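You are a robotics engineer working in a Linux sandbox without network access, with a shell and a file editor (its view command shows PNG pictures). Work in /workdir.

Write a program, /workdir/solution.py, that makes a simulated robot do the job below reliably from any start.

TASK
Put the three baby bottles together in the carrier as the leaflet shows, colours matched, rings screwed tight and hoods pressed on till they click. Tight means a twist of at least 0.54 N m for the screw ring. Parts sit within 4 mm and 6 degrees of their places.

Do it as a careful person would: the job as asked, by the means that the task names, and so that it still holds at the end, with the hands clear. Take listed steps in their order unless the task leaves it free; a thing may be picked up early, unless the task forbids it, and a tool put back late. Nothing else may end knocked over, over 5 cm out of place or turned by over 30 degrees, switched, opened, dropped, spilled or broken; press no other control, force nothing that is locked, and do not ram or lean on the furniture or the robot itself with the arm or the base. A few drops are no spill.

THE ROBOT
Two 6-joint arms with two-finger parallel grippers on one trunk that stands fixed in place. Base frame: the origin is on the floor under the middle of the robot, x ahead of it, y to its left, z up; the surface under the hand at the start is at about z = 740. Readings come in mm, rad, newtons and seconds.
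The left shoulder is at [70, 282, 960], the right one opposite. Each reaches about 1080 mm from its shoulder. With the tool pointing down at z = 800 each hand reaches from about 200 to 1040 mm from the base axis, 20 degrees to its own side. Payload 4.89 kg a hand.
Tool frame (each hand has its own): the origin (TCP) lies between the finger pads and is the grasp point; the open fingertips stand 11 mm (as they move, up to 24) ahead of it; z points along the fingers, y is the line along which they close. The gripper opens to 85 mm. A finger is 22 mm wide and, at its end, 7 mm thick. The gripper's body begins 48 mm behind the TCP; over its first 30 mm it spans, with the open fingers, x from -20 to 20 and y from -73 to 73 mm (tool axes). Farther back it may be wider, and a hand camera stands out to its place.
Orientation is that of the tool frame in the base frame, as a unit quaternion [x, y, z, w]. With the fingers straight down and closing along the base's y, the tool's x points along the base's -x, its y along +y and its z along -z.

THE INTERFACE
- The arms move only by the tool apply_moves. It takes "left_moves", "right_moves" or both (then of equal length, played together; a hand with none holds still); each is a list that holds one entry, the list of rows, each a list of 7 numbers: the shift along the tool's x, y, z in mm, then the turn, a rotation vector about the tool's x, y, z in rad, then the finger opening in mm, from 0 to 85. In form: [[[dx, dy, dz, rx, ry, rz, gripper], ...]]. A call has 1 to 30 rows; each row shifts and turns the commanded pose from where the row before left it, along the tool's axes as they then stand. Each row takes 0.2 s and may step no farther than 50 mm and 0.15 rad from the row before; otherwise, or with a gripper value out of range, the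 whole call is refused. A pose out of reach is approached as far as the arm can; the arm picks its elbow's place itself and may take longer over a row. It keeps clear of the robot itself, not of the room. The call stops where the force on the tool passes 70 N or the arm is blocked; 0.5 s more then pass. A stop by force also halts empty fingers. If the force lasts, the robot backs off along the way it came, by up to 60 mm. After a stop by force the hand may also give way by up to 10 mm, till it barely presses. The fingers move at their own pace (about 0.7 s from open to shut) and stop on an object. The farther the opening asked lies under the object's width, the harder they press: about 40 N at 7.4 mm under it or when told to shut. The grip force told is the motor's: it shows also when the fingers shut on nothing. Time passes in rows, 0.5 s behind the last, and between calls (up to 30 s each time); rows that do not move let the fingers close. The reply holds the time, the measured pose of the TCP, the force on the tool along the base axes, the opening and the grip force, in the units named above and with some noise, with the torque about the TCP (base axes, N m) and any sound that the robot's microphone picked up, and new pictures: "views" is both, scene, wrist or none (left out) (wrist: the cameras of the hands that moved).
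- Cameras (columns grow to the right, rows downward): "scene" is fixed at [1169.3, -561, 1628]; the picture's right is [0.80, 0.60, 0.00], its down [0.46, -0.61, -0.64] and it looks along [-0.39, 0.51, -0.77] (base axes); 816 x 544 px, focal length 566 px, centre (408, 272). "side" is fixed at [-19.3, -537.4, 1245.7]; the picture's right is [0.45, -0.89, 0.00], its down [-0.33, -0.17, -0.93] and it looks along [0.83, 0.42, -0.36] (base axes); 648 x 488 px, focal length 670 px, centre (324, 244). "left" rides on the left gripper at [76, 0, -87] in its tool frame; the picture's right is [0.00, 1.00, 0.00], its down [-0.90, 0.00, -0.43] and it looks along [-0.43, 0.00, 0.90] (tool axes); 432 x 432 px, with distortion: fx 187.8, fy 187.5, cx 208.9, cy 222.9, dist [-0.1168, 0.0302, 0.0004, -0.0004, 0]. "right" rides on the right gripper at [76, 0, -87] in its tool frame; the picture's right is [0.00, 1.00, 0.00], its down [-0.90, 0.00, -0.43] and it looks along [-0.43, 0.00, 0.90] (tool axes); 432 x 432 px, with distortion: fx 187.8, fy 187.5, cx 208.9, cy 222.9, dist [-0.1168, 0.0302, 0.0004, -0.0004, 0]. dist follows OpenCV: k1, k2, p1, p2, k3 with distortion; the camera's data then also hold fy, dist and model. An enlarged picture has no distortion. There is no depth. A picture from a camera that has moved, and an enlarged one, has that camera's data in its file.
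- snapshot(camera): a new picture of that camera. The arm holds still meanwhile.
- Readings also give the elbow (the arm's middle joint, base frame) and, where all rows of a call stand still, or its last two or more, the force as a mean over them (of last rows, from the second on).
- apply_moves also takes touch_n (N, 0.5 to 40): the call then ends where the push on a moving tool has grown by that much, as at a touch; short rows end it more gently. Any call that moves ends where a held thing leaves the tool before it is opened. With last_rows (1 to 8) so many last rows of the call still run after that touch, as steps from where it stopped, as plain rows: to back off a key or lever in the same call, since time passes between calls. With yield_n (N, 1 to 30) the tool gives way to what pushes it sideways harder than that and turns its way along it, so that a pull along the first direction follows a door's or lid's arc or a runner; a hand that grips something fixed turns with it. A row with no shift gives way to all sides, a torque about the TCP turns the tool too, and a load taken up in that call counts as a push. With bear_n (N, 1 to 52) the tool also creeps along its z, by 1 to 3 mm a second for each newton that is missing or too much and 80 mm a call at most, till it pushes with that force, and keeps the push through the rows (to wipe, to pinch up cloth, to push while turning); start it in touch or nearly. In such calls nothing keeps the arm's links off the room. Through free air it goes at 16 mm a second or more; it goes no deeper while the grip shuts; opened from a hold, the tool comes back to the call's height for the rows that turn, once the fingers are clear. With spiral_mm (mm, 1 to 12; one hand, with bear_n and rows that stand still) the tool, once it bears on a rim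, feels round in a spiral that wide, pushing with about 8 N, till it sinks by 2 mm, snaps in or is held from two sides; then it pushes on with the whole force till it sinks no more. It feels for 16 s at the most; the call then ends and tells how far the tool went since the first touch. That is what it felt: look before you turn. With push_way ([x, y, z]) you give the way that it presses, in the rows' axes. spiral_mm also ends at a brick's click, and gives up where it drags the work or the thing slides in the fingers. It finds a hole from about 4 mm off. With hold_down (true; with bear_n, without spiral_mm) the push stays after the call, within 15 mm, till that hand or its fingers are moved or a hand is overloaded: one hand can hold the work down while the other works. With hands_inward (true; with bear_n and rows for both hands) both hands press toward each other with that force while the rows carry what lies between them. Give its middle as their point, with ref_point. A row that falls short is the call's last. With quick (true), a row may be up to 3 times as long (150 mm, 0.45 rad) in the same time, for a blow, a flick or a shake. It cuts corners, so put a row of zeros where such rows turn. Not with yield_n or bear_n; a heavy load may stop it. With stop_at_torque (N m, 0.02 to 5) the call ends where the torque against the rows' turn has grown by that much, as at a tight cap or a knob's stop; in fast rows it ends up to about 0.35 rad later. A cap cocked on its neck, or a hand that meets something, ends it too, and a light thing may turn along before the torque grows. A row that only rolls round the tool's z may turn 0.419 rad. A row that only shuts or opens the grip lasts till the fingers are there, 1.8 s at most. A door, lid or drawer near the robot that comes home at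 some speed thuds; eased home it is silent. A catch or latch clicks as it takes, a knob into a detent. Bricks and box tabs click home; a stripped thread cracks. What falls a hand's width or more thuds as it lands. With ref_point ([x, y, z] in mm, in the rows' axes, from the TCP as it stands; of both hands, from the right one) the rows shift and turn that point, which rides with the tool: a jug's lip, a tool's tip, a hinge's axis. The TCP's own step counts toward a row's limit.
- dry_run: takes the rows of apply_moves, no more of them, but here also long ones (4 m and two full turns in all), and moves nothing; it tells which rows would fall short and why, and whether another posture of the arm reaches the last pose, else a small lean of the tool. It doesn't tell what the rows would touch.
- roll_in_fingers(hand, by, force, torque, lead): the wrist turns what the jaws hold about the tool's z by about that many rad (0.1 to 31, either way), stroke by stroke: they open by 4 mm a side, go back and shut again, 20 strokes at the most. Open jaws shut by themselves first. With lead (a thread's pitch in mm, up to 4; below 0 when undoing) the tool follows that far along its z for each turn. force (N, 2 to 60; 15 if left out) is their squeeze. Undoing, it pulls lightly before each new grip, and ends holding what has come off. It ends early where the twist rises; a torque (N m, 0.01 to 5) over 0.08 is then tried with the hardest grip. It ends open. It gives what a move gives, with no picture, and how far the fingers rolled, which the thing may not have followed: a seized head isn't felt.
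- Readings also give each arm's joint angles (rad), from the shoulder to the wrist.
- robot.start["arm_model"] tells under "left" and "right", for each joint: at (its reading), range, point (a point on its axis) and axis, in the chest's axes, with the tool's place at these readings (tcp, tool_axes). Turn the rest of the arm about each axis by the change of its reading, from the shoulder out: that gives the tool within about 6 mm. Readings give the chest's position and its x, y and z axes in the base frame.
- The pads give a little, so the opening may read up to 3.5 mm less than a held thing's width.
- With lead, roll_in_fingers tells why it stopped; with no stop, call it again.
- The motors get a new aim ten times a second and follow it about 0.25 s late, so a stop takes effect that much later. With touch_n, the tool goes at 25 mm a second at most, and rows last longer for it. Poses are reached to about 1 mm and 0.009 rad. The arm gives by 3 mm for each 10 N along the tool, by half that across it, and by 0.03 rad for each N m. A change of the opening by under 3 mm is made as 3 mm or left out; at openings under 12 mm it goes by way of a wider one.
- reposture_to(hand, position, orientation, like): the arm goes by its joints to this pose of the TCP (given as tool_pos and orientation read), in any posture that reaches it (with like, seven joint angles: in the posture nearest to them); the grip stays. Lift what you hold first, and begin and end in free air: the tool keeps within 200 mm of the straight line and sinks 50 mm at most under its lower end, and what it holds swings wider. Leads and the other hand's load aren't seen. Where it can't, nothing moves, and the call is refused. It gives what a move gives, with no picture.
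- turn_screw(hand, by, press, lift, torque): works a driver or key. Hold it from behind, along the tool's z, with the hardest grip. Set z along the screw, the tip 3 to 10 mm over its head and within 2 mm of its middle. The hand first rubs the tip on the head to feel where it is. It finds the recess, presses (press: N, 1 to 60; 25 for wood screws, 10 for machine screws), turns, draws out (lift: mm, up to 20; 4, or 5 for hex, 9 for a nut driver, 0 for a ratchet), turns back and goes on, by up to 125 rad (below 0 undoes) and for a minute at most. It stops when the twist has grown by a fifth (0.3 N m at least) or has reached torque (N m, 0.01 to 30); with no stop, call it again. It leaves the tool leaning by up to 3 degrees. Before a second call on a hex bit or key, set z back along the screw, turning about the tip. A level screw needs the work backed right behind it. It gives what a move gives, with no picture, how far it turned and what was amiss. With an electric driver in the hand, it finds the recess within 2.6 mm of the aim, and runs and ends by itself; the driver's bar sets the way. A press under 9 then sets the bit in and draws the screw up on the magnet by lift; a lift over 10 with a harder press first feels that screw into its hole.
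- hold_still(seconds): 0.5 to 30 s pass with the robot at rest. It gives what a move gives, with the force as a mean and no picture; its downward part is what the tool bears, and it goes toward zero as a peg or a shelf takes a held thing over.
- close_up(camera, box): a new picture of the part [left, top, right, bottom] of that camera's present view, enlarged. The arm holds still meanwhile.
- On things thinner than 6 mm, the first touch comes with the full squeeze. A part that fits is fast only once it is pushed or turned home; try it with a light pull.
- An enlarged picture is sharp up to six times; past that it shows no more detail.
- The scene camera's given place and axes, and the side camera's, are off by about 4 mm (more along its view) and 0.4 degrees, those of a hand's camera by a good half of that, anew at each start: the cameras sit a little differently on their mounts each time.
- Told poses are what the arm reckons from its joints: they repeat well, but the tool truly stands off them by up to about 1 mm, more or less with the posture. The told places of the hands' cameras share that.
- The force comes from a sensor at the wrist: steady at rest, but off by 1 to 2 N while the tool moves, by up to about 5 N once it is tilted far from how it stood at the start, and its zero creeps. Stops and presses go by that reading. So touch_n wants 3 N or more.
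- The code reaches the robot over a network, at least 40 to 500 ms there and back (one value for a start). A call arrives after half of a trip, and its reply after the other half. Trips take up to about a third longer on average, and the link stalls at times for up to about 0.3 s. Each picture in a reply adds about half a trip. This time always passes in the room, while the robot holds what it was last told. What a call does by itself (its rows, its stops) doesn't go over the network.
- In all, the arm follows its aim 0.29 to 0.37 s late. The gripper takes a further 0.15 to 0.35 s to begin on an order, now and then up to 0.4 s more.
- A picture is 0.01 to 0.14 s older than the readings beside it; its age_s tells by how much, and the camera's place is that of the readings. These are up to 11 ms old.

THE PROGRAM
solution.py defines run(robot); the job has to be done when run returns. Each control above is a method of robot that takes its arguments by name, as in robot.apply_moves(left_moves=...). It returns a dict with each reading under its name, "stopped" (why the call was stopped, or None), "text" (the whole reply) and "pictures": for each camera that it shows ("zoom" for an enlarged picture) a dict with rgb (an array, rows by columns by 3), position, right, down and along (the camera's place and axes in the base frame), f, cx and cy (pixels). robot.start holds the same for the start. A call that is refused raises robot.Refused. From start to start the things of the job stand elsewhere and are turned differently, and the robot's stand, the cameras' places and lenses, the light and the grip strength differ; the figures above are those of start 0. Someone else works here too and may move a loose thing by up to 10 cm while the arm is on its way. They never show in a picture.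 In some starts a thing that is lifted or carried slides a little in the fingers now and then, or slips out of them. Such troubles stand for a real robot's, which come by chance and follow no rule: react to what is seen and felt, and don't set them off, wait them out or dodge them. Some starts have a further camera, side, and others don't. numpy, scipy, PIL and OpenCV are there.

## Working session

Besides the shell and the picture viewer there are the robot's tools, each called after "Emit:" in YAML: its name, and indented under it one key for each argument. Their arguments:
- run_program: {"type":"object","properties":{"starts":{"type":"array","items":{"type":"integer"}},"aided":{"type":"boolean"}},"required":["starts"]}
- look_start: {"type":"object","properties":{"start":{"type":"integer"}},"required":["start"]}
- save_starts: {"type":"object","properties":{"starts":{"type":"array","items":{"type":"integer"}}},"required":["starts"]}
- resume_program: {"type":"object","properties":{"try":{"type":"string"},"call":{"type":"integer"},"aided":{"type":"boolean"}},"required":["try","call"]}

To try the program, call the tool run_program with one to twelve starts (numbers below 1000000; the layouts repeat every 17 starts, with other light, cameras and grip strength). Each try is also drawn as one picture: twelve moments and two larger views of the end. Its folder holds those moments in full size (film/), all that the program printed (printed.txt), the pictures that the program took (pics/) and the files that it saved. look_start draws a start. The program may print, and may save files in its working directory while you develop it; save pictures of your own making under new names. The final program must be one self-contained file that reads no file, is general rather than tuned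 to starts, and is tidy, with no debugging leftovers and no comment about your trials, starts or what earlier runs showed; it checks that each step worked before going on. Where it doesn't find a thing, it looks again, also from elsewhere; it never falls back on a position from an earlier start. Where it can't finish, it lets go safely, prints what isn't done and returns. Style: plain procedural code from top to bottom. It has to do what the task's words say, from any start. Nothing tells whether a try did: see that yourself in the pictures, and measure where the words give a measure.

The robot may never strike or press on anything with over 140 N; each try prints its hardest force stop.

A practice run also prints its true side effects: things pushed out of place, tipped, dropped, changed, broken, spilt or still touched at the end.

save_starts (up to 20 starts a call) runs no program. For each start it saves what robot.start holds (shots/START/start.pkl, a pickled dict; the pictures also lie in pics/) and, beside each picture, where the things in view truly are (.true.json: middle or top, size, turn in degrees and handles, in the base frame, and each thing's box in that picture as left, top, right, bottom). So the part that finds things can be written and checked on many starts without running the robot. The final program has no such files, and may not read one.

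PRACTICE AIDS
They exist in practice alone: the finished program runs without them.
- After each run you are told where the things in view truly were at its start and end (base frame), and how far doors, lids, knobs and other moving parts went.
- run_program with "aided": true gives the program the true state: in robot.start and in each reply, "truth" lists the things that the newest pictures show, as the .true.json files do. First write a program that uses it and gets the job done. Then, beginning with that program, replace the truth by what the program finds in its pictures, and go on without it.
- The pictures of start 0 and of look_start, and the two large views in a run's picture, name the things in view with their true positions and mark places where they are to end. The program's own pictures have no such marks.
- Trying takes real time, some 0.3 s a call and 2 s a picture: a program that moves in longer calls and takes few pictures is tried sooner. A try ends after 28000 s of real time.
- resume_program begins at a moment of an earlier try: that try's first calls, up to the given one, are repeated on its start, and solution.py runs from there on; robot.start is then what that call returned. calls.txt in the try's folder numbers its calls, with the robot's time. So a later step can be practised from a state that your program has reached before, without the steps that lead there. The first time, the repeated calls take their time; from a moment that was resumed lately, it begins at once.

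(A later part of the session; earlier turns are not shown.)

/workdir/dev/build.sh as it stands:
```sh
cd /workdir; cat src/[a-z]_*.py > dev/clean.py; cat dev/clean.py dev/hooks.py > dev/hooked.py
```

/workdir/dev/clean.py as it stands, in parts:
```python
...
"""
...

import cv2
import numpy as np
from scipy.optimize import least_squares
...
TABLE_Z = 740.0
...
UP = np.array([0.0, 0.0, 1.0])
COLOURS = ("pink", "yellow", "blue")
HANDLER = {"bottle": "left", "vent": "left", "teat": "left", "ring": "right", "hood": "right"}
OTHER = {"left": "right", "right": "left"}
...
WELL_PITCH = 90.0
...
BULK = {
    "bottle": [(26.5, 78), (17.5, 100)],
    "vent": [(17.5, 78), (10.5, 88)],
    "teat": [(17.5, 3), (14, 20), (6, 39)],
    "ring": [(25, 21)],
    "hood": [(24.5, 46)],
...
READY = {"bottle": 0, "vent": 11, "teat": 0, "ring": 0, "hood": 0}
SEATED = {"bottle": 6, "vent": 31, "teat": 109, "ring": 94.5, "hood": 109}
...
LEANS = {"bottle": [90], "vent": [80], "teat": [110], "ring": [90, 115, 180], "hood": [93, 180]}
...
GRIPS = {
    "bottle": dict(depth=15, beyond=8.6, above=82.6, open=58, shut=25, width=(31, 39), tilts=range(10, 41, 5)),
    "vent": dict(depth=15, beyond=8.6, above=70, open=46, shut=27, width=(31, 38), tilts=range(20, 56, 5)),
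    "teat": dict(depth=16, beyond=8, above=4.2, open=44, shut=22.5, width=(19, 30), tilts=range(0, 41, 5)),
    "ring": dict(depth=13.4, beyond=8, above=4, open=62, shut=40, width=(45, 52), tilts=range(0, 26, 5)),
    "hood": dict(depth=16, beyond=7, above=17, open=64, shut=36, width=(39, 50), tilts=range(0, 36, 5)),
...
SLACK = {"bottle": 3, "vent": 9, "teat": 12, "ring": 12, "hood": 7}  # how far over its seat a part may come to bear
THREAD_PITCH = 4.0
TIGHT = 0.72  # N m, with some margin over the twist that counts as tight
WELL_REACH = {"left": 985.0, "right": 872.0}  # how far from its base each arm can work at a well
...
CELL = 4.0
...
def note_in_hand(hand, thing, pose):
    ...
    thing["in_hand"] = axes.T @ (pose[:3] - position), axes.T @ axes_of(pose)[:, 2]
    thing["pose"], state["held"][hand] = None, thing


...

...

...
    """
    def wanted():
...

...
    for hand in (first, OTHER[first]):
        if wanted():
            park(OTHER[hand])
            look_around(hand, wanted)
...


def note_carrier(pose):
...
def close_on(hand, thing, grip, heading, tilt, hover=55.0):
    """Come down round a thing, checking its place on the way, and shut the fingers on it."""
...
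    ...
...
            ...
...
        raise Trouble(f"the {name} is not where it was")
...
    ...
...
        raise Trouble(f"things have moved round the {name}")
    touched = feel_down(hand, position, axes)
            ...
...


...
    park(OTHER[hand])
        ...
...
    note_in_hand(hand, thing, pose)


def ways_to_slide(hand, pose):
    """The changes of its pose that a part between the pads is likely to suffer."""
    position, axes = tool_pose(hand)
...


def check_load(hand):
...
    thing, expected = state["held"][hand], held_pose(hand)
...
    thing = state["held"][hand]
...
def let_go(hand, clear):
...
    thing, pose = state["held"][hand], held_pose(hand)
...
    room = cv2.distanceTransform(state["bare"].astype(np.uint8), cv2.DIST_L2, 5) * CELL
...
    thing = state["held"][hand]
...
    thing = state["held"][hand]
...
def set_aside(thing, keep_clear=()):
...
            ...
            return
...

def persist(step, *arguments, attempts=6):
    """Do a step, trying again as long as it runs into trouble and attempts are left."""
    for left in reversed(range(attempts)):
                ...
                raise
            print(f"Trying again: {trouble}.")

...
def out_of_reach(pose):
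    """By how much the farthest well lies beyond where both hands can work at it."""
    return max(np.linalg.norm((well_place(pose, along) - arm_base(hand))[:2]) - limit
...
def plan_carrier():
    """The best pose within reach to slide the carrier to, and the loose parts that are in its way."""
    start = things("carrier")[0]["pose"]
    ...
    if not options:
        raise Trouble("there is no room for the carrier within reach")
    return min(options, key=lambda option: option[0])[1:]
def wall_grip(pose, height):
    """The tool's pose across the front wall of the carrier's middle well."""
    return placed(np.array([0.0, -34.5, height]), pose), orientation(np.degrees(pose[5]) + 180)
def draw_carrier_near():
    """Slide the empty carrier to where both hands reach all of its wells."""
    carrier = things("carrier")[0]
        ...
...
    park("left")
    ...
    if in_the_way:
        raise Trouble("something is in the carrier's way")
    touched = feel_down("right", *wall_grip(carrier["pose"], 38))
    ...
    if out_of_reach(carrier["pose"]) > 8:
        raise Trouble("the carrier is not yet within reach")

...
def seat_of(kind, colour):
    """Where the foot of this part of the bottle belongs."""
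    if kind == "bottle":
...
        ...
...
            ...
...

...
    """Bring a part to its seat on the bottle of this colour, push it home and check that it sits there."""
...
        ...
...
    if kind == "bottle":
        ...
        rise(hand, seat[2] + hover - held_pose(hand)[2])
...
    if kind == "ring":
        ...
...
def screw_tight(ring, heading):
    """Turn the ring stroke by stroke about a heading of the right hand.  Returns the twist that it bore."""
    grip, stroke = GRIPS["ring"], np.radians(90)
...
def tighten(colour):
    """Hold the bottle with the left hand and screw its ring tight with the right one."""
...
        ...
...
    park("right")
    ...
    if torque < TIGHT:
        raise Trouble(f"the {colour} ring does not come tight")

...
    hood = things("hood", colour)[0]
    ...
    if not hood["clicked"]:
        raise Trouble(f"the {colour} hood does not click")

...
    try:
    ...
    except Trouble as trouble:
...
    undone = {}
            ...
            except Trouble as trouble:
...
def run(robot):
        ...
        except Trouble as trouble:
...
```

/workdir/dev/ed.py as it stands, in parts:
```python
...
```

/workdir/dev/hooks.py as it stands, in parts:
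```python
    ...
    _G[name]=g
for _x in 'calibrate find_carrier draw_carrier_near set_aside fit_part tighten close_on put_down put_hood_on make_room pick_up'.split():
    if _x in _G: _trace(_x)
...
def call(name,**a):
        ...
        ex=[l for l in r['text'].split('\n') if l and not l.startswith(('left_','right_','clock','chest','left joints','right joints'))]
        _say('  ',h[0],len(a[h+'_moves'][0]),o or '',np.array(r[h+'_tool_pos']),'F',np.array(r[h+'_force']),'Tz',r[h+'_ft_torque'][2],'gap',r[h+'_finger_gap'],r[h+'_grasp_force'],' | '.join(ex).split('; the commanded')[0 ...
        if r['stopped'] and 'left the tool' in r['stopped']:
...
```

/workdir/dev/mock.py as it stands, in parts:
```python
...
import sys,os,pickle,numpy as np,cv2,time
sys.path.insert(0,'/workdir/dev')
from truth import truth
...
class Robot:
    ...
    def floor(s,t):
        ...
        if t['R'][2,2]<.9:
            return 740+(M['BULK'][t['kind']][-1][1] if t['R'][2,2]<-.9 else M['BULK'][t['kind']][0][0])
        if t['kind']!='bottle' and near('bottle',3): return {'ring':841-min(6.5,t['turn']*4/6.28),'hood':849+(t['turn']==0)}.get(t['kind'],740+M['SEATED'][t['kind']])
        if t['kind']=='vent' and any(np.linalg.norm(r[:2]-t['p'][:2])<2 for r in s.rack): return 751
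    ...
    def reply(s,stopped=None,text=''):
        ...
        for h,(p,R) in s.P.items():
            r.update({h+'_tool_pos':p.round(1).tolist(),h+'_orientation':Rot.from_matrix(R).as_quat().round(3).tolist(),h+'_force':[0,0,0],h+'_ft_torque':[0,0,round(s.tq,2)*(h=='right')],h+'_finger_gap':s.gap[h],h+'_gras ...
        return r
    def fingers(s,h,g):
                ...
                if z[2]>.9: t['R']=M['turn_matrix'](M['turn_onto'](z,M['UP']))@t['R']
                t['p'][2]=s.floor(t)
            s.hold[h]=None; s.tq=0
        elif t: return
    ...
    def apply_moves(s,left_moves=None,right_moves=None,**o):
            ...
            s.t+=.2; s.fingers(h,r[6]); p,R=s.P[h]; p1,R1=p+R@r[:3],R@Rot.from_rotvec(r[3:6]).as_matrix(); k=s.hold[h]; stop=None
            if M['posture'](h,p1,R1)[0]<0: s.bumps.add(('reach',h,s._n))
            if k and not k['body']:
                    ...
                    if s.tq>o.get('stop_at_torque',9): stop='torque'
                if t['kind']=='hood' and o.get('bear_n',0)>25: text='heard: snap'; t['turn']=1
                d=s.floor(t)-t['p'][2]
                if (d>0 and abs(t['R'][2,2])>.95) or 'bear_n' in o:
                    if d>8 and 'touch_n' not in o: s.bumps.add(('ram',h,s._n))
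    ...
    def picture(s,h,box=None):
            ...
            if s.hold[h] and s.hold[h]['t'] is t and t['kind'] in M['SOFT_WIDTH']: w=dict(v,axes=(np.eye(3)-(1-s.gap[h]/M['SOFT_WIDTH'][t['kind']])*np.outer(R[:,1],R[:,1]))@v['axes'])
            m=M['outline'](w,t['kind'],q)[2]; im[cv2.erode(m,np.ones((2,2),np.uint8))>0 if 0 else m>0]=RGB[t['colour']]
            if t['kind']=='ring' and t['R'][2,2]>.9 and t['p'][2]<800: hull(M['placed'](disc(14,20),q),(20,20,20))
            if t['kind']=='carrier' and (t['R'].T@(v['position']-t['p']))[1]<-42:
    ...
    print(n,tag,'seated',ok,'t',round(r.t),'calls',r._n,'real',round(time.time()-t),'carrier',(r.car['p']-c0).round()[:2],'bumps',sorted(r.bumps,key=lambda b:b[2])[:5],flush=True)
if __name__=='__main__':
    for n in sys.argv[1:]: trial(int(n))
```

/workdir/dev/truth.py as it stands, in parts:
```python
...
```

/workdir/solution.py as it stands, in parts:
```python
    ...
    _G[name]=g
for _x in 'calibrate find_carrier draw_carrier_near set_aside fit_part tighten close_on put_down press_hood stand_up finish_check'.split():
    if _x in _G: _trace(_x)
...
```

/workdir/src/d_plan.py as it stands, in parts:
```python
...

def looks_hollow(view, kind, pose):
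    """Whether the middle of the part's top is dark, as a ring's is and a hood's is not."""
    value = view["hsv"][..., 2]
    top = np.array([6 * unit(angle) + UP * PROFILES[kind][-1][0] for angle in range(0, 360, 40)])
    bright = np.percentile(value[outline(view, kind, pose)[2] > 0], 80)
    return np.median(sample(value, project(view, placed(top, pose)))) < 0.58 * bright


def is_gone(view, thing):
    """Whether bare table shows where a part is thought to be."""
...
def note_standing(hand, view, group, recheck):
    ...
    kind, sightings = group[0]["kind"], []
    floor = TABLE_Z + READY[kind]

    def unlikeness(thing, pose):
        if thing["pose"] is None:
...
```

```bash
cd /workdir; cat > src/e_job.py <<'EOF'


# ---------------------------------------------------------------- taking and setting down

def close_on(hand, thing, grip, heading, tilt, hover=55.0):
    """Come down round a thing, checking its place on the way, and shut the fingers on it."""
    kind, name, planned = thing["kind"], name_of(thing), thing["pose"].copy()
    position, axes = grip_pose(grip, planned, heading, tilt)
    state["opening"][hand] = grip["open"]
    move_over(hand, position + UP * hover, axes)
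    if not thing["seat"]:
        take_stock(hand)
    if thing["pose"] is None or np.linalg.norm(thing["pose"][:3] - planned[:3]) > 12:
        raise Trouble(f"the {name} has moved")
    seen, support = look_at(hand, thing, thing["pose"], doubt_for(kind, thing["pose"], 15))
    if support < 0.55:
        if not thing["seat"]:
            lose(thing, planned)
        raise Trouble(f"the {name} is not where it was")
    thing["pose"] = seen
    position, axes = grip_pose(grip, seen, heading, tilt)
    if clearances(obstacles(thing), hand_points(grip["open"]) @ axes.T + position).min() < 0.5:
        raise Trouble(f"things have moved round the {name}")
    touched = feel_down(hand, position, axes)
    pose, support = look_at(hand, thing, seen, doubt_for(kind, seen, 1 if thing["seat"] and tilt else 8))
    shifted = np.linalg.norm(middle_of(kind, pose) - middle_of(kind, seen))
    if (touched and tool_pose(hand)[0][2] > position[2] + 2) or support < 0.5 or shifted > 4 \
            or not grip["width"][0] < set_fingers(hand, grip["shut"]) < grip["width"][1]:
        thing["failed"].append(axes)
        rise(hand, hover, grip["open"])
        if not thing["seat"]:
            lose(thing, seen)
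        raise Trouble(f"the fingers did not get hold of the {name}")


def pick_up(hand, thing, goal):
    """Take a loose part with a grip in which it can be set down in the goal's pose."""
    kind, (cost, heading, tilt) = thing["kind"], plan_grip(hand, thing, goal)
    if cost >= NO_WAY:
        raise Trouble(f"there is no room to take the {name_of(thing)}")
    park(OTHER[hand])
    close_on(hand, thing, GRIPS[kind], heading, tilt)
    pose = thing["pose"]
    pose, support = fit_pose(grip_view(hand, thing, pose), thing, pose, doubt_for(kind, pose, 5))
    if support < 0.45:
        rise(hand, 55, GRIPS[kind]["open"])
        lose(thing, pose)
        raise Trouble(f"the {name_of(thing)} is not between the fingers")
    thing["tilt"], thing["failed"] = tilt, []
    note_in_hand(hand, thing, pose)


def ways_to_slide(hand, pose):
    """The changes of its pose that a part between the pads is likely to suffer."""
    position, axes = tool_pose(hand)
    across, lever = axes[:, 1], pose[:3] - position - 10 * axes[:, 2]
    along = np.cross(across, UP)
    shifts = [np.append(shift, np.zeros(3)) for shift in (6 * UP, 3 * along, 0.7 * across)]
    return shifts + [np.append(np.cross(turn, lever), turn * [1, 1, 0]) for turn in (0.12 * across, 0.015 * along)]


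def check_load(hand):
    """Feel that the hand still holds its part, and see how, for it may have slid.  Returns whether it shows."""
    thing, expected = state["held"][hand], held_pose(hand)
    if reading(hand, "grasp_force") < 1.0:
        lose_load(hand)
    view = grip_view(hand, thing, expected)
    still = fit_pose(view, thing, expected, (0.3, 0.3, 0, 0, 0, 0), (3, 1.5))
    slid = fit_pose(view, thing, expected, ways_to_slide(hand, expected))
    pose, support = slid if slid[1] > still[1] + 0.08 else still
    if support > 0.45:
        note_in_hand(hand, thing, pose)
    return support > 0.45


def setting_pose(hand, goal, heading, above):
    """The tool's pose at which the part in the hand is this far above the goal's pose."""
    thing = state["held"][hand]
    axes = axes_of(goal) @ orientation(heading, thing["tilt"])
    axes = turn_matrix(turn_onto(axes @ thing["in_hand"][1], axes_of(goal)[:, 2])) @ axes
    return goal[:3] + UP * above - axes @ thing["in_hand"][0], axes


def let_go(hand, clear):
    """Open the fingers and draw the hand up.  Returns the pose at which the part was left."""
    thing, pose = state["held"][hand], held_pose(hand)
    thing["pose"], state["held"][hand] = pose, None
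    rise(hand, clear, GRIPS[thing["kind"]]["open"])
    return pose


def free_spot(hands, near, needed, keep_clear=()):
    """The nearest bare place in reach of these hands that has room all round, away from the carrier's front."""
    room = cv2.distanceTransform(state["bare"].astype(np.uint8), cv2.DIST_L2, 5) * CELL
    points = np.dstack([GRID, np.full(room.shape, TABLE_Z)])
    room = np.minimum(room, gaps_to(obstacles(), points)[0].min(axis=0) - 15)
    for pose in (things("carrier")[0]["pose"], *keep_clear):
        for forward in (0, 80, 150):
            front = np.append(placed(np.array([0.0, -forward, 0.0]), pose), pose[3:])
            room = np.minimum(room, side_distance(points, "carrier", front) - 10)
    cost = np.linalg.norm(GRID - near[:2], axis=-1) + 20 * np.maximum(0, needed - room)
    cost += 20 * np.maximum(0, GRID[..., 1] - 350)
    for hand in hands:
        cost += 20 * np.maximum(0, np.linalg.norm(GRID - arm_base(hand)[:2], axis=-1) - 840)
    return np.append(GRID.reshape(-1, 2)[cost.argmin()], TABLE_Z)


def lying_poses(kind, spot):
    return [resting(kind, spot, LEANS[kind][0], heading) for heading in range(0, 360, 45)]


def put_down(hand, goal):
    """Set the part in the hand down on the table in this pose, and see how it has come to rest."""
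    thing = state["held"][hand]
    kind, heading = thing["kind"], best_heading(hand, GRIPS[thing["kind"]], goal, thing["tilt"], thing)[1]
    move_over(hand, *setting_pose(hand, goal, heading, 30))
    check_load(hand)
    feel_down(hand, *setting_pose(hand, goal, heading, -4), step=2.5)
    let_go(hand, 55)
    thing["pose"], support = look_at(hand, thing, goal, doubt_for(kind, goal, 10))
    if support < 0.55:
        lose(thing, goal)


def put_away(hand):
    """Set down on a free place whatever the hand holds."""
    thing = state["held"][hand]
    if thing:
        kind, spot = thing["kind"], free_spot([hand], tool_pose(hand)[0], 60)
        goals = lying_poses(kind, spot) if kind == "vent" or abs(thing["tilt"]) > 60 else [resting(kind, spot)]
        put_down(hand, min(goals, key=lambda goal: best_heading(hand, GRIPS[kind], goal, thing["tilt"], thing)))


def plan_shift(thing, keep_clear=()):
    """(cost, hand, goal) for bringing a part to a free place: upright, or else so laid that it can be stood up."""
    kind, fallen, options = thing["kind"], has_fallen(thing["pose"]), []
    handler = HANDLER[kind]
    for hand in (handler, OTHER[handler]):
        spot = free_spot({hand, handler}, middle_of(kind, thing["pose"]), 60 if fallen else 48, keep_clear)
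        standing = resting(kind, spot + UP * READY[kind])
        cost = NO_WAY if kind == "vent" else plan_grip(hand, thing, standing)[0]
        options.append((cost, hand, standing))
        for goal in lying_poses(kind, spot) if fallen and cost >= NO_WAY else []:
            follow_up = plan_grip(handler, dict(thing, pose=goal, failed=[]), standing)[0]
            options.append((plan_grip(hand, thing, goal)[0] + follow_up, hand, goal))
        if min(option[0] for option in options) < NO_WAY:
            break
    return min(options, key=lambda option: option[0])


def set_aside(thing, keep_clear=()):
    """Bring a loose part to a free place.  Returns whether there was a way to."""
    cost, hand, goal = plan_shift(thing, keep_clear)
    if cost < NO_WAY:
        pick_up(hand, thing, goal)
        put_down(hand, goal)
    return cost < NO_WAY


def make_room(place, apart_from=None):
    """Set aside the nearest loose part to a place that can be set aside."""
    def distance(thing):
        return np.inf if thing["pose"] is None else np.linalg.norm((middle_of(thing["kind"], thing["pose"]) - place)[:2])

    for thing in sorted(loose_parts(), key=distance):
        if thing is not apart_from and distance(thing) < 170 and set_aside(thing):
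            return
    raise Trouble("no room can be made for the hand")


def persist(step, *arguments, attempts=6):
    """Do a step, trying again as long as it runs into trouble and attempts are left."""
    for left in reversed(range(attempts)):
        try:
            return step(*arguments)
        except Trouble as trouble:
            if not left:
                raise
            print(f"Trying again: {trouble}.")


# ---------------------------------------------------------------- the carrier

def well_place(pose, along):
    return placed(np.array([along, 0.0, SEATED["bottle"]]), pose)


def out_of_reach(pose):
    """By how much the farthest well lies beyond where both hands can work at it."""
    return max(np.linalg.norm((well_place(pose, along) - arm_base(hand))[:2]) - limit
               for hand, limit in WELL_REACH.items() for along in (-WELL_PITCH, WELL_PITCH))


def plan_carrier():
    """The best pose within reach to slide the carrier to, and the loose parts that are in its way."""
    start = things("carrier")[0]["pose"]
    parts = [thing for thing in loose_parts() if thing["pose"] is not None and thing["kind"] != "vent"]
    spots = np.array([middle_of(thing["kind"], thing["pose"]) for thing in parts])
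    radii = np.array([BULK[thing["kind"]][0][0] for thing in parts])
    floor = state["bare"] | (side_distance(GRID, "carrier", start) < 25)
    for spot in spots:
        floor |= side_distance(GRID, "part", spot) < 50
    room = cv2.distanceTransform(floor.astype(np.uint8), cv2.DIST_L2, 5) * CELL
    options = []
    for dx, dy, turn in product(range(-180, 41, 10), range(-100, 101, 10), range(-24, 25, 4)):
        goal = start + upright(dx, dy, 0, turn)
        if out_of_reach(goal) > 0 or abs(np.degrees(goal[5]) + 90) > 22:
            continue
        way = np.linspace(start, goal, 6)[1:]
        rim = np.array([placed(MESHES["carrier"][1], pose)[:, :2] for pose in way])
        if sample(room, ((rim - GRID[0, 0]) / CELL)[..., ::-1]).min() < 10:
            continue
        gaps = np.array([side_distance(spots, "carrier", pose) - radii for pose in way])
        blocking = (gaps.min(axis=0) < 7) | (gaps[-1] < 18)
        cost = 0.3 * np.hypot(dx, dy) + 0.4 * abs(turn) + 0.3 * abs(np.degrees(goal[5]) + 90)
        cost += np.sum(np.where(blocking, 60, np.maximum(0, 40 - gaps[-1])))
        options.append((cost, goal, [thing for thing, hit in zip(parts, blocking) if hit]))
    if not options:
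        raise Trouble("there is no room for the carrier within reach")
    return min(options, key=lambda option: option[0])[1:]


def wall_grip(pose, height):
    """The tool's pose across the front wall of the carrier's middle well."""
    return placed(np.array([0.0, -34.5, height]), pose), orientation(np.degrees(pose[5]) + 180)


def draw_carrier_near():
    """Slide the empty carrier to where both hands reach all of its wells."""
    carrier = things("carrier")[0]
    for hand in PARKED:
        put_away(hand)
    account_for()
    park("left")
    find_carrier("right")
    if out_of_reach(carrier["pose"]) < 6:
        return
    goal, in_the_way = plan_carrier()
    for thing in in_the_way:
        if thing["pose"] is None or not set_aside(thing, np.linspace(carrier["pose"], goal, 3)):
            raise Trouble(f"the {name_of(thing)} cannot be taken out of the carrier's way")
    park("left")
    state["opening"]["right"] = 32
    move_over("right", *wall_grip(carrier["pose"], 110))
    take_stock("right")
    refit_carrier("right")
    goal, in_the_way = plan_carrier()
    if in_the_way:
        raise Trouble("something is in the carrier's way")
    touched = feel_down("right", *wall_grip(carrier["pose"], 38))
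    support = fit_pose(wide_view("right"), carrier, carrier["pose"], (3, 3, 0, 0, 0, 0.02), (6, 3, 2))[1]
    if not touched and support > 0.45 and 11 < set_fingers("right", 3) < 20:
        if not travel("right", wall_grip(carrier["pose"], 41), wall_grip(goal, 41), pace=0.35):
            feel_down("right", *wall_grip(goal, 37.5), step=1.5)
            note_carrier(goal)
    rise("right", 70, 32)
    find_carrier("right")
    if out_of_reach(carrier["pose"]) > 8:
        raise Trouble("the carrier is not yet within reach")


# ---------------------------------------------------------------- the bottles

def seat_of(kind, colour):
    """Where the foot of this part of the bottle belongs."""
    if kind == "bottle":
        return upright(*well_place(things("carrier")[0]["pose"], state["wells"][colour]))
    return upright(*things("bottle", colour)[0]["pose"][:2], TABLE_Z + SEATED[kind])


def built_in(kind, colour):
    return [thing for thing in things(kind) if thing["seat"] == colour]


def note_dropped_in():
    """A vent that has dropped into an empty bottle is where it belongs."""
    for vent, bottle in product(things("vent"), things("bottle")):
        if vent["pose"] is not None and bottle["seat"] and not built_in("vent", bottle["seat"]):
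            if np.linalg.norm(vent["pose"][:3] - seat_of("vent", bottle["seat"])[:3]) < 8:
                vent["seat"] = bottle["seat"]


def fetch(kind, colour):
    """Take this bottle's part, or the handiest of like ones, once it is found, upright and has room round it."""
    hand, seat = HANDLER[kind], seat_of(kind, colour)
    for _ in range(6):
        group = things(kind, colour) or [thing for thing in things(kind) if not thing["seat"]]
        account_for(group)
        note_dropped_in()
        if built_in(kind, colour):
            return
        group = [thing for thing in group if thing["pose"] is not None and not thing["seat"]]
        if not group:
            raise Trouble(f"no {kind} for the {colour} bottle can be found")
        cost, thing = min(((plan_grip(hand, t, seat)[0], t) for t in group), key=lambda option: option[0])
        if cost < NO_WAY and (kind == "vent" or not has_fallen(thing["pose"])):
            return pick_up(hand, thing, seat)
        if min(best_heading(hand, GRIPS[kind], seat, tilt, thing)[0] for tilt in GRIPS[kind]["tilts"]) >= NO_WAY:
            make_room(seat[:3])
        elif not set_aside(thing):
            make_room(middle_of(kind, thing["pose"]), thing)
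    raise Trouble(f"the {kind} for the {colour} bottle cannot be got hold of")


def fit_part(kind, colour):
    """Bring a part to its seat on the bottle of this colour, push it home and check that it sits there."""
    hand = HANDLER[kind]
    thing = state["held"][hand]
    put_away(OTHER[hand])
    if not (thing and thing["kind"] == kind and thing["bound_for"] == colour):
        put_away(hand)
        fetch(kind, colour)
        thing = state["held"][hand]
        if not thing:
            return
    thing["bound_for"], seat = colour, seat_of(kind, colour)
    heading = best_heading(hand, GRIPS[kind], seat, thing["tilt"], thing)[1]
    beside, above = gaps_to(obstacles(), seat[:3])
    hover = 12 - above[beside < 1].min()
    move_over(hand, *setting_pose(hand, seat, heading, hover))
    if not check_load(hand):
        put_away(hand)
        raise Trouble(f"the {name_of(thing)} sat askew in the fingers")
    if kind == "bottle":
        refit_carrier(hand)
    else:
        refit_bottle(hand, colour)
    seat = seat_of(kind, colour)
    if not feel_down(hand, *setting_pose(hand, seat, heading, SLACK[kind] + 3)):
        feel_down(hand, *setting_pose(hand, seat, heading, -1.5), step=1.5)
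    if held_pose(hand)[2] > seat[2] + SLACK[kind]:
        rise(hand, seat[2] + hover - held_pose(hand)[2])
        raise Trouble(f"the {name_of(thing)} did not go down onto its seat")
    if kind == "ring":
        play(hand, twisted(tool_pose(hand), seat[:3], np.radians(70), 0.12), **bear_down(hand, 8))
    if kind == "hood":
        state["heard"] = ""
        play(hand, [tool_pose(hand)] * 9, **bear_down(hand, 30))
        thing["clicked"] = "snap" in state["heard"]
    left_at = let_go(hand, max(hover, 55))
    expected = upright(*seat[:2], max(left_at[2], seat[2]) if kind == "ring" else seat[2])
    pose, support = look_at(hand, thing, expected, (5, 5, 0, 0, 0, 0))
    if not thing["clicked"] and (support < 0.5 or np.linalg.norm(pose[:2] - seat[:2]) > 4):
        lose(thing, left_at)
        raise Trouble(f"the {name_of(thing)} does not sit in its place")
    thing["pose"], thing["seat"] = pose if kind == "bottle" else expected, colour


def screw_tight(ring, heading):
    """Turn the ring stroke by stroke about a heading of the right hand.  Returns the twist that it bore."""
    grip, stroke = GRIPS["ring"], np.radians(90)
    zero, snug, torque = reading("right", "ft_torque")[2], False, 0.0
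    close_on("right", ring, grip, heading + 48, 0)
    for _ in range(9):
        centre, first, turned = ring["pose"][:3], tool_pose("right")[1], 0.0
        while turned < stroke - 0.05 and torque < TIGHT:
            if snug:
                poses = twisted(tool_pose("right"), centre, min(0.07, (TIGHT + 0.15 - torque) / 4), 0.04)
                play("right", poses + poses[-1:] * 2)
                torque = reading("right", "ft_torque")[2] - zero
            else:
                snug = play("right", twisted(tool_pose("right"), centre, stroke, 0.1), stop_at_torque=0.25)
            now = np.linalg.norm(Rotation.from_matrix(first.T @ tool_pose("right")[1]).as_rotvec())
            turned = max(now, turned + 0.02) if snug else stroke
        ring["pose"][2] = max(centre[2] - THREAD_PITCH * turned / (2 * np.pi), TABLE_Z + SEATED["ring"])
        if torque >= TIGHT:
            break
        state["opening"]["right"] = 58
        start = tool_pose("right")
        play("right", [start] * 2 + leg(start, grip_pose(grip, ring["pose"], heading + 48, 0)))
        set_fingers("right", grip["shut"] - 3)
    rise("right", 70, grip["open"])
    return torque


def tighten(colour):
    """Hold the bottle with the left hand and screw its ring tight with the right one."""
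    bottle, ring, grip = things("bottle", colour)[0], things("ring", colour)[0], GRIPS["body"]
    for hand in PARKED:
        put_away(hand)
    account_for()
    across = np.degrees(things("carrier")[0]["pose"][5]) + 90
    cost, heading = best_heading("left", grip, bottle["pose"], 58, bottle, across + np.arange(-18, 19, 6))
    if cost >= NO_WAY:
        make_room(bottle["pose"][:3] - 90 * unit(across))
        raise Trouble(f"there was no room to hold the {colour} bottle")
    park("right")
    position, axes = grip_pose(grip, bottle["pose"], heading, 58)
    state["opening"]["left"] = grip["open"]
    move_over("left", position + UP * 115, axes)
    refit_bottle("left", colour)
    close_on("left", bottle, grip, heading, 58, hover=115.0)
    try:
        ring["pose"][:2] = bottle["pose"][:2]
        position, axes = grip_pose(GRIPS["ring"], ring["pose"], heading + 48, 0)
        move_over("right", position + UP * 100 + unit(heading - 90) * 100, axes)
        torque = screw_tight(ring, heading)
    finally:
        set_fingers("left", grip["open"])
        park("right")
        rise("left", 115)
    if torque < TIGHT:
        raise Trouble(f"the {colour} ring does not come tight")


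def put_hood_on(colour):
    """Fit the hood; if it has not clicked in the hand, press on it from above with the shut fingers."""
    hood = things("hood", colour)[0]
    if not hood["seat"]:
        fit_part("hood", colour)
    if hood["clicked"]:
        return
    top = hood["pose"][:3] + UP * (BULK["hood"][0][1] + 24)
    axes = orientation(best_heading("right", GRIPS["hood"], hood["pose"], 0, hood)[1])
    move_over("right", top + UP * 40, axes)
    refit_bottle("right", colour)
    set_fingers("right", 0)
    state["heard"] = ""
    if feel_down("right", np.append(hood["pose"][:2], top[2] - 4), axes, step=3):
        play("right", [tool_pose("right")] * 11, **bear_down("right", 50))
    rise("right", 50)
    hood["clicked"] = "snap" in state["heard"]
    if not hood["clicked"]:
        raise Trouble(f"the {colour} hood does not click")


# ---------------------------------------------------------------- the job

def survey(hand):
    """Calibrate a hand's camera and find the parts on its side."""
    def unseen():
        return [thing for thing in loose_parts() if thing["pose"] is None and HANDLER[thing["kind"]] == hand]

    calibrate(hand)
    look_around(hand, unseen)
    for thing in unseen():
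        lose(thing, PARKED[hand])
    park(hand)


def clear_away(hand):
    put_away(hand)
    if reading(hand, "grasp_force") > 1.0:
        rise(hand, 115, 70)
    park(hand)


def do_job():
    """Do each step for all three bottles, in the leaflet's order.  Returns what is left undone."""
    try:
        for hand in PARKED:
            persist(survey, hand, attempts=2)
        state["things"] += [dict(vent, kind="rack", pose=vent["pose"].copy())
                            for vent in things("vent") if vent["pose"] is not None]
        persist(draw_carrier_near)
    except Trouble as trouble:
        return [f"none of the bottles is put together, because {trouble}"]
    from_right = sorted(COLOURS, key=state["wells"].get, reverse=True)
    steps = [("standing it in the carrier", partial(fit_part, "bottle"), from_right),
             ("putting in its vent", partial(fit_part, "vent"), from_right),
             ("putting on its teat", partial(fit_part, "teat"), from_right),
             ("putting on its ring", partial(fit_part, "ring"), from_right[::-1]),
             ("tightening its ring", tighten, from_right),
             ("pressing on its hood", put_hood_on, from_right[::-1])]
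    undone = {}
    for name, step, colours in steps:
        for colour in [colour for colour in colours if colour not in undone]:
            try:
                persist(step, colour)
            except Trouble as trouble:
                undone[colour] = f"the {colour} bottle from {name} on, because {trouble}"
    return list(undone.values())


def run(robot):
    parts = [(kind, colour) for kind in ("bottle", "ring", "hood") for colour in COLOURS]
    parts += [("teat", "latex"), ("vent", "green")] * 3 + [("carrier", "white")]
    state.update(robot=robot, reply=dict(robot.start), heard="", gains={}, wide={}, wells={},
                 mount={hand: np.zeros(6) for hand in PARKED}, opening=dict.fromkeys(PARKED, 85.0),
                 held=dict.fromkeys(PARKED), bare=np.zeros(GRID.shape[:2], bool),
                 things=[dict(kind=kind, colour=colour, pose=None, lost_at=None, given_up=False, failed=[],
                              bound_for=None, seat=None, clicked=False) for kind, colour in parts])
    undone = do_job()
    for hand in PARKED:
        try:
            persist(clear_away, hand, attempts=3)
        except Trouble as trouble:
            undone.append(f"drawing back the {hand} hand, because {trouble}")
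    print("\n".join(f"Not done: {what}." for what in undone) or "All three bottles are put together.")
EOF
python3 - <<'EOF'
import sys; sys.path.insert(0,'/workdir/dev')
from ed import *
sub(A,'import cv2\n','from functools import partial\nfrom itertools import product\n\nimport cv2\n')
func(D,'account_for','''
def account_for(needed=()):
    """Look for the parts that have gone astray, first with the camera on their side and then with the other.

    A part that was not found before is looked for again only if it is among the needed ones.
    """
    def wanted():
        return [thing for thing in loose_parts() if thing["pose"] is None
                and (not thing["given_up"] or any(thing is part for part in needed))]

    first = "left" if any(thing["lost_at"][1] > -60 for thing in wanted()) else "right"
    for hand in (first, OTHER[first]):
        if wanted():
            park(OTHER[hand])
            look_around(hand, wanted)
    for thing in wanted():
        thing["given_up"] = True
''')
sub(D,'''    thing["pose"], state["held"][hand] = None, thing
''','''    thing["pose"], state["held"][hand] = None, thing
''')
sub(E,'''    thing["tilt"], thing["failed"] = tilt, []
''','''    thing.update(tilt=tilt, failed=[], bound_for=None)
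''')
sub('dev/mock.py',"M['reach_to_spare'](h,p1,R1)<0","M['posture'](h,p1,R1)[0]<0")
sub('dev/mock.py',"'hood':847.5+","'hood':849+")
sub('dev/mock.py',"h+'_grasp_force':0","h+'_grasp_force':20*bool(s.hold[h])")
sub('dev/mock.py',"if t['kind']=='hood' and o.get","if t['kind']=='hood' and o.get")
sub('dev/hooks.py',"put_down press_hood stand_up finish_check","put_down put_hood_on make_room pick_up")
EOF
sh dev/build.sh; python3 -m pyflakes dev/clean.py 2>&1 | head; export OMP_NUM_THREADS=1 OPENBLAS_NUM_THREADS=1; (python3 dev/mock.py 0 2 & python3 dev/mock.py 1 14; wait) 2>&1 | tail -20
```

```text
python3.13: No module named pyflakes
All three bottles are put together.
1  seated 15 t 740 calls 436 real 48 carrier [-20. -10.] bumps []
All three bottles are put together.
0  seated 15 t 739 calls 433 real 48 carrier [-30. -10.] bumps []
All three bottles are put together.
14  seated 15 t 734 calls 438 real 51 carrier [-20. -20.] bumps []
Trying again: the yellow ring is not where it was.
All three bottles are put together.
2  seated 15 t 771 calls 465 real 53 carrier [-80. -60.] bumps []
```

```bash
cd /workdir; grep -B8 -A22 "TROUBLE" /tmp/mock2/log.txt | cut -c1-170
```

```text
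[259 363]     fit fit_patch yellow-ring sup 0.49 [ 890.3 -367.8  740. ] d [10.  -1.1  0.   0.   0.   0. ] 
[260 364]     fit note_standing yellow-ring sup 0.41 [ 889.1 -367.9  740. ] d [-1.2 -0.1  0.   0.   0.   0. ] 
[260 364]     fit fit_patch blue-ring sup 0.89 [ 777.5 -343.1  740. ] d [ 1.5 -0.1  0.   0.   0.   0. ] 
[260 364]     fit fit_patch pink-hood sup 0.97 [ 955.8 -389.7  740. ] d [ 5.1 -1.1  0.   0.   0.   0. ] 
[260 364]     fit fit_patch yellow-hood sup 1.00 [ 875.6 -365.9  740. ] d [ 1.6 -0.3  0.   0.   0.   0. ] 
[260 364]     fit fit_patch blue-hood sup 0.62 [ 778.  -343.2  740. ] d [-0.1  0.6  0.   0.   0.   0. ] 
[261 364]     fit note_standing blue-hood sup 0.55 [ 777.6 -343.2  740. ] d [-0.4  0.   0.   0.   0.   0. ] 
[262 364]     fit close_on yellow-ring sup 0.00 [ 875.5 -366.7  740. ] d [0. 0. 0. 0. 0. 0.] 
[262 364] !!! TROUBLE the yellow ring is not where it was
[262 364] > fit_part ring yellow
[263 367]    r 8  [ 890.1 -330.1  965.1] F [0 0 0] Tz 0 gap 62.0 0 
[264 367]     fit fit_patch blue-ring sup 0.94 [ 777.6 -342.9  740. ] d [ 2. -0.  0.  0.  0.  0.] 
[264 367]     fit fit_patch pink-hood sup 1.00 [ 957.5 -390.   740. ] d [ 4.1 -1.3  0.   0.   0.   0. ] 
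[264 367]     fit fit_patch yellow-hood sup 0.96 [ 876.  -365.2  740. ] d [1.9 0.  0.  0.  0.  0. ] 
[264 367]     fit fit_patch blue-hood sup 1.00 [ 778.4 -342.3  740. ] d [ 1.9 -0.1  0.   0.   0.   0. ] 
[265 367]     fit note_standing blue-hood sup 0.86 [ 777.9 -342.5  740. ] d [-0.4 -0.3  0.   0.   0.   0. ] 
[266 369]    r 6  [ 790.  -340.1  964.9] F [0 0 0] Tz 0 gap 62.0 0 
[267 370]     fit fit_patch blue-ring sup 0.50 [ 686.5 -327.1  740. ] d [-0.6  0.4  0.   0.   0.   0. ] 
[268 370]     fit note_standing blue-ring sup 0.80 [ 688.3 -327.8  740. ] d [ 1.8 -0.7  0.   0.   0.   0. ] 
[268 370]     fit fit_patch blue-ring sup 0.77 [ 777.8 -342.5  740. ] d [2.2 0.4 0.  0.  0.  0. ] 
[268 370]     fit fit_patch blue-ring sup 0.00 [ 765.1 -213.5  740. ] d [0. 0. 0. 0. 0. 0.] 
[268 370]     fit fit_patch pink-hood sup 1.00 [ 957.4 -390.3  740. ] d [ 4.5 -1.1  0.   0.   0.   0. ] 
[268 370]     fit fit_patch yellow-hood sup 0.74 [ 701.5 -239.7  740. ] d [-0.   4.5  0.   0.   0.   0. ] 
[269 371]     fit note_standing yellow-hood sup 0.61 [ 701.4 -238.6  740. ] d [-0.   1.1  0.   0.   0.   0. ] 
[269 371]     fit fit_patch yellow-hood sup 0.00 [ 781.8 -130.6  740. ] d [0. 0. 0. 0. 0. 0.] 
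[269 371]     fit fit_patch yellow-hood sup 0.83 [ 876.3 -367.   740. ] d [ 3.7 -1.5  0.   0.   0.   0. ] 
[269 371]     fit fit_patch blue-hood sup 1.00 [ 688.6 -328.   740. ] d [ 0.4 -0.1  0.   0.   0.   0. ] 
[269 371]     fit fit_patch blue-hood sup 0.97 [ 774.5 -342.9  740. ] d [ 1.4 -0.1  0.   0.   0.   0. ] 
[270 371]     fit note_standing blue-hood sup 0.70 [ 776.7 -343.   740. ] d [ 2.2 -0.1  0.   0.   0.   0. ] 
[270 371]     fit fit_patch blue-hood sup 0.00 [ 763.  -218.6  740. ] d [0. 0. 0. 0. 0. 0.] 
[270 371]     fit fit_patch yellow-ring sup 0.91 [ 701.2 -237.5  740. ] d [0.3 2.6 0.  0.  0.  0. ] 
```

```bash
cd /workdir; grep -n "note_standing yellow\|> close_on right" /tmp/mock2/log.txt | cut -c1-120 | head -24; python3 - <<'EOF'
import sys; sys.path.insert(0,'/workdir/dev')
from truth import truth
T=truth(2)
for k in('ring','hood'): print(k,[t['centre'] for t in T[k]])
EOF
```

```text
7:[4 3]     fit note_standing yellow-bottle sup 1.00 [759.2  37.7 740.8] d [-0.2  0.1  0.8  0.   0.   0. ] 
37:[15 11]     fit note_standing yellow-bottle sup 1.00 [758.1  35.9 740.4] d [-1.2  1.4  0.4  0.   0.   0. ] 
62:[25 21]     fit note_standing yellow-bottle sup 1.00 [758.6  39.5 739.7] d [ 0.2 -0.4 -0.3  0.   0.   0. ] 
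103:[37 32]     fit note_standing yellow-ring sup 1.00 [ 701.3 -240.3  741.3] d [ 0.5 -1.3  1.3  0.   0.   0. ] 
105:[38 32]     fit note_standing yellow-ring sup 0.61 [ 888.4 -370.3  741.9] d [-3.2  0.1  1.9  0.   0.   0. ] 
116:[43 34]     fit note_standing yellow-hood sup 0.65 [ 701.4 -240.5  740.6] d [-0.3  0.5  0.6  0.   0.   0. ] 
118:[44 34]     fit note_standing yellow-hood sup 1.00 [ 875.7 -368.1  741.7] d [-2.3 -0.   1.7  0.   0.   0. ] 
141:[51 41]     fit note_standing yellow-ring sup 1.00 [ 699.5 -239.1  741.3] d [ 1.3 -0.4  1.3  0.   0.   0. ] 
143:[52 41]     fit note_standing yellow-ring sup 0.59 [ 882.6 -374.   742.1] d [-2.8  1.9  2.1  0.   0.   0. ] 
155:[57 43]     fit note_standing yellow-hood sup 0.71 [ 699.6 -239.2  740. ] d [-2.5  1.5  0.   0.   0.   0. ] 
157:[58 43]     fit note_standing yellow-hood sup 1.00 [ 873.9 -366.9  741.6] d [-2.   0.9  1.6  0.   0.   0. ] 
179:[65 52]     fit note_standing yellow-ring sup 0.58 [ 886.8 -363.7  742. ] d [-2.4 -0.8  2.   0.   0.   0. ] 
181:[66 53]     fit note_standing yellow-ring sup 1.00 [ 703.3 -239.2  741.7] d [ 0.8 -2.8  1.7  0.   0.   0. ] 
192:[71 55]     fit note_standing yellow-hood sup 1.00 [ 877.6 -366.9  741.6] d [-0.5  0.5  1.6  0.   0.   0. ] 
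194:[72 55]     fit note_standing yellow-hood sup 0.50 [ 706.8 -250.1  739.9] d [ 0.5 -1.1 -0.1  0.   0.   0. ] 
219:[80 65]     fit note_standing yellow-hood sup 0.45 [ 692.4 -224.9  740. ] d [-0.7  0.9  0.   0.   0.   0. ] 
231:[80 65] > close_on right blue-hood  8.2 0
244:[83 68]     fit note_standing yellow-ring sup 0.56 [ 875.4 -365.1  740. ] d [ 0.6 -0.6  0.   0.   0.   0. ] 
303:[108 107]     fit note_standing yellow-hood sup 0.45 [ 692.4 -224.8  740. ] d [-0.7  0.8  0.   0.   0.   0. ] 
541:[239 331] > close_on right pink-ring  -15.1 5
545:[242 334]     fit note_standing yellow-ring sup 0.83 [ 875.5 -366.7  740. ] d [ 0.8 -0.2  0.   0.   0.   0. ] 
570:[257 358] > close_on right yellow-ring  -8.3 0
573:[260 364]     fit note_standing yellow-ring sup 0.41 [ 889.1 -367.9  740. ] d [-1.2 -0.1  0.   0.   0.   0. ] 
595:[269 371]     fit note_standing yellow-hood sup 0.61 [ 701.4 -238.6  740. ] d [-0.   1.1  0.   0.   0.   0. ] 
ring [[769.0, -459.0, 750.0], [701.0, -238.0, 750.0], [777.0, -343.0, 750.0]]
hood [[957.0, -390.0, 763.0], [876.0, -366.0, 763.0], [786.0, -152.0, 763.0]]
```

```bash
cd /workdir; python3 - <<'EOF'
import sys; sys.path.insert(0,'/workdir/dev')
from ed import *
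func(D,'looks_hollow','''
def looks_hollow(view, kind, pose):
    """Whether the middle of the part's top is dark, as a ring's is and a hood's is not.  None if it is hidden."""
    value = view["hsv"][..., 2]
    top = project(view, placed(np.array([6 * unit(a) + UP * PROFILES[kind][-1][0] for a in range(0, 360, 40)]), pose))
    if sample(view["hidden"], top, outside=1.0).mean() > 0.3:
        return None
    return np.median(sample(value, top)) < 0.58 * np.percentile(value[outline(view, kind, pose)[2] > 0], 80)
''')
sub(D,'''    floor = TABLE_Z + READY[kind]

    def unl''','''    view, floor = without(view, [other for other in look_alikes(group[0]) if other[0] != kind]), TABLE_Z + READY[kind]

    def unl''')
# mock: lying parts, slips
sub('dev/mock.py',"""            return 740+(M['BULK'][t['kind']][-1][1] if t['R'][2,2]<-.9 else M['BULK'][t['kind']][0][0])
""","""            return M['resting'](t['kind'],np.array([0,0,740.]),np.degrees(np.arccos(np.clip(t['R'][2,2],-1,1))))[2]
""")
sub('dev/mock.py',"""                t['p'][2]=s.floor(t)
            s.hold""","""                else:
                    a=np.degrees(np.arccos(np.clip(z[2],-1,1))); b=min(M['LEANS'][t['kind']],key=lambda b:abs(a-b))
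                    if abs(a-b)>12: s.bumps.add(('askew',h,s._n))
                    t['R']=M['axes_of'](M['resting'](t['kind'],t['p'],b,np.degrees(np.arctan2(z[1],z[0]))))
                if t['p'][2]-s.floor(t)>8: s.bumps.add(('drop',h,s._n))
                t['p'][2]=s.floor(t)
            s.hold""")
sub('dev/mock.py',"if (d>0 and abs(t['R'][2,2])>.95) or 'bear_n' in o:","if d>0 or 'bear_n' in o:")
sub('dev/mock.py',"""            m=M['outline'](w,t['kind'],q)[2];""","""            if t['kind']=='bottle' and t['R'][2,2]<.9: hull(M['placed'](np.vstack([disc(26,0),disc(26,78),disc(17,100)]),q),(150,160,155))
            m=M['outline'](w,t['kind'],q)[2];""")
sub('dev/mock.py',"if t['kind']=='ring' and t['R'][2,2]>.9 and t['p'][2]<800:","if t['kind']=='ring' and t['R'][2,2]>.9 and t['p'][2]<800:")
open('/workdir/dev/mockslip.py','w').write('''
"""mockslip.py start:kind:seed[:lean] ..."""
from mock import *
def slipper(kind,seed,lean=None):
    rng=np.random.default_rng(seed); st=dict(nth=rng.integers(3),seen=[],done=False,rows=rng.integers(3,12))
    def hook(s,h):
        k=s.hold[h]
        if st['done'] or not k or k['body'] or k['t']['kind']!=kind: return
        t=k['t']
        if id(t) not in st['seen']: st['seen'].append(id(t))
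        if len(st['seen'])<=st['nth'] or t['p'][2]<775: return
        st['rows']-=1
        if st['rows']>0: return
        L=lean if lean is not None else rng.choice(M['LEANS'][kind])
        for i in range(999):
            spot=np.array([*(t['p'][:2]+rng.normal(size=2)*(40+i/5)),740.]); hd=rng.uniform(0,360); q=M['resting'](kind,spot,L,hd)
            cols=M['columns'](kind,q); ok=spot[0]>660
            for o in s.T:
                if o is t: continue
                for c,r,_ in cols:
                    ok&=M['side_distance'](c,o['kind'],s.pose(o))>r-2+{'carrier':0,'vent':40}.get(o['kind'],M['BULK'][o['kind']][0][0])
            if ok: break
        t['p'],t['R']=q[:3].copy(),M['axes_of'](q); s.hold[h]=None; s.gap[h]=s.ask[h]; st['done']=True
        print('  slip',t['colour'],kind,spot[:2].round(),'lean',L,'heading',round(hd),flush=True)
        return 'the held thing left the tool'
    return hook
for a in sys.argv[1:]:
    n,kind,seed,*lean=a.split(':'); trial(int(n),slipper(kind,int(seed),*map(int,lean)),f'_{kind}{seed}')
''')
EOF
sh dev/build.sh; export OMP_NUM_THREADS=1 OPENBLAS_NUM_THREADS=1; (python3 dev/mockslip.py 0:bottle:1 6:bottle:2 3:teat:3 4:vent:4 > /tmp/a.txt 2>&1 & python3 dev/mockslip.py 2:ring:5:180 5:hood:6:180 7:ring:7:90 8:hood:8:93 >/tmp/b.txt 2>&1; wait); cat /tmp/a.txt /tmp/b.txt | cut -c1-200
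```

```text
  slip yellow bottle [950. -46.] lean 90 heading 73
Trying again: the yellow bottle slipped out of the fingers.
All three bottles are put together.
0 _bottle1 seated 15 t 770 calls 434 real 49 carrier [-30. -10.] bumps []
  slip pink bottle [800. 177.] lean 90 heading 33
Trying again: the pink bottle slipped out of the fingers.
All three bottles are put together.
6 _bottle2 seated 15 t 790 calls 449 real 60 carrier [-50. -30.] bumps []
  slip latex teat [691. 102.] lean 110 heading 172
Trying again: the latex teat slipped out of the fingers.
All three bottles are put together.
3 _teat3 seated 15 t 811 calls 459 real 60 carrier [-20.  10.] bumps []
  slip green vent [933.  98.] lean 80 heading 29
Trying again: the green vent slipped out of the fingers.
Trying again: no room can be made for the hand.
Trying again: no room can be made for the hand.
Trying again: no room can be made for the hand.
Trying again: no room can be made for the hand.
Not done: the pink bottle from putting in its vent on, because no room can be made for the hand.
4 _vent4 seated 11 t 562 calls 330 real 104 carrier [-40. -50.] bumps []
  slip blue ring [ 742. -281.] lean 180 heading 103
Trying again: the blue ring slipped out of the fingers.
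Trying again: no room can be made for the hand.
Trying again: no room can be made for the hand.
Trying again: no room can be made for the hand.
Trying again: no room can be made for the hand.
Not done: the blue bottle from putting on its ring on, because no room can be made for the hand.
2 _ring5 seated 13 t 715 calls 430 real 146 carrier [-80. -60.] bumps []
  slip yellow hood [ 972. -523.] lean 180 heading 135
Trying again: the yellow hood slipped out of the fingers.
All three bottles are put together.
5 _hood6 seated 15 t 798 calls 449 real 63 carrier [-20.  10.] bumps [('reach', 'right', 404)]
  slip blue ring [ 690. -358.] lean 90 heading 81
Trying again: the blue ring slipped out of the fingers.
All three bottles are put together.
7 _ring7 seated 15 t 796 calls 450 real 48 carrier [-80. -20.] bumps []
  slip blue hood [ 840. -293.] lean 93 heading 284
Trying again: the blue hood slipped out of the fingers.
All three bottles are put together.
8 _hood8 seated 15 t 774 calls 441 real 54 carrier [-70. -20.] bumps []
```

```bash
cd /workdir; cat > dev/plantest.py <<'EOF'
"""Planning alone: can a part that has fallen at a random place be got back?  plantest.py kind count [seed0]"""
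from mock import *
S=M['state']; UP=M['UP']; log=[]
def pick_up(hand,t,goal):
    c,h,ti=M['plan_grip'](hand,t,goal)
    if c>=1000: raise M['Trouble']('no grip')
    log.append(f"{hand[0]}:{t['kind']}@{ti}"); S['last']=t
def put_down(hand,goal): S['last']['pose']=goal.copy()
def nudge(hand,t,shift,*a): log.append(f"{hand[0]}:nudge"); t['pose'][:3]+=shift
M.update(pick_up=pick_up,put_down=put_down,account_for=lambda *a:None,nudge=nudge)
def setup(n,kind,rng):
    r=Robot(n); T=[dict(kind=t['kind'],colour=t['colour'],pose=r.pose(t),lost_at=None,given_up=False,failed=[],seat=None) for t in r.T]
    G=M['GRID']; S.update(robot=r,reply=r.start,things=T,held=dict(left=None,right=None),wells=dict(zip(M['COLOURS'],(-90,0,90))))
    T+=[dict(t,kind='rack',pose=t['pose'].copy()) for t in M['things']('vent')]
    S['bare']=(G[...,0]>618)&(G[...,0]<1050)&(G[...,1]>-660)&(G[...,1]<535)
    car=M['things']('carrier')[0]
    if M['out_of_reach'](car['pose'])>6:
        g,way=M['plan_carrier']()
        for t in way: M['set_aside'](t,np.linspace(car['pose'],g,3))
        car['pose']=g
    order=sorted(M['COLOURS'],key=S['wells'].get,reverse=M['HANDLER'][kind]=='left'); k=rng.integers(3)
    for kd in M['SEATED']:
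        for i,c in enumerate(order):
            t=(M['things'](kd,c) or [t for t in M['things'](kd) if not t['seat']])[0]
            if kd==kind and i==k: return t,c
            t['pose'],t['seat']=M['seat_of'](kd,c),c
def drop(t,c,rng):
    kind=t['kind']; a=t['pose'][:2]+(M['seat_of'](kind,c)[:2]-t['pose'][:2])*rng.uniform(); L=rng.choice(M['LEANS'][kind]); t['pose']=None
    for i in range(999):
        spot=np.array([*(a+rng.normal(size=2)*(45+i/5)),740.]); hd=rng.uniform(0,360); q=M['resting'](kind,spot,L,hd)
        if spot[0]>650 and all((M['gaps_to'](M['obstacles'](),p[:3])[0]>r-3).all() for p,r,_ in M['columns'](kind,q)): break
    t['pose']=q
    return spot[:2].round(),L,round(hd)
if __name__=='__main__':
    kind,count=sys.argv[1],int(sys.argv[2]); s0=int(sys.argv[3]) if len(sys.argv)>3 else 0; good=[]; t0=time.time()
    for seed in range(s0,s0+count):
        rng=np.random.default_rng(seed); t,c=setup(seed%17,kind,rng); d=drop(t,c,rng); log.clear()
        if kind in('vent','teat'):
            for o in M['things'](kind):
                if o is not t and not o['seat']: o['pose']=None
        gap=min(M['gaps_to']([o for o in M['obstacles'](t) if o[0] in('carrier','rack')],p[:3])[0].min()-r for p,r,_ in M['columns'](kind,t['pose']))
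        try: M['fetch'](kind,c); good.append(len(log))
        except M['Trouble'] as e: print(' ',kind,seed,*d,'gap',round(gap),log,str(e)[:14])
    print(kind,len(good),'of',count,'grips',np.bincount(good),'s',round(time.time()-t0))
EOF
export OMP_NUM_THREADS=1 OPENBLAS_NUM_THREADS=1; (for k in bottle vent teat; do python3 dev/plantest.py $k 24; done > /tmp/a.txt 2>&1 & for k in ring hood; do python3 dev/plantest.py $k 24; done >/tmp/b.txt 2>&1; wait); cat /tmp/a.txt /tmp/b.txt | cut -c1-160
```

```text
Still running in the background as job /tmp/bash_jobs.1000/23dd1e2cae1e (pid 4236).
```

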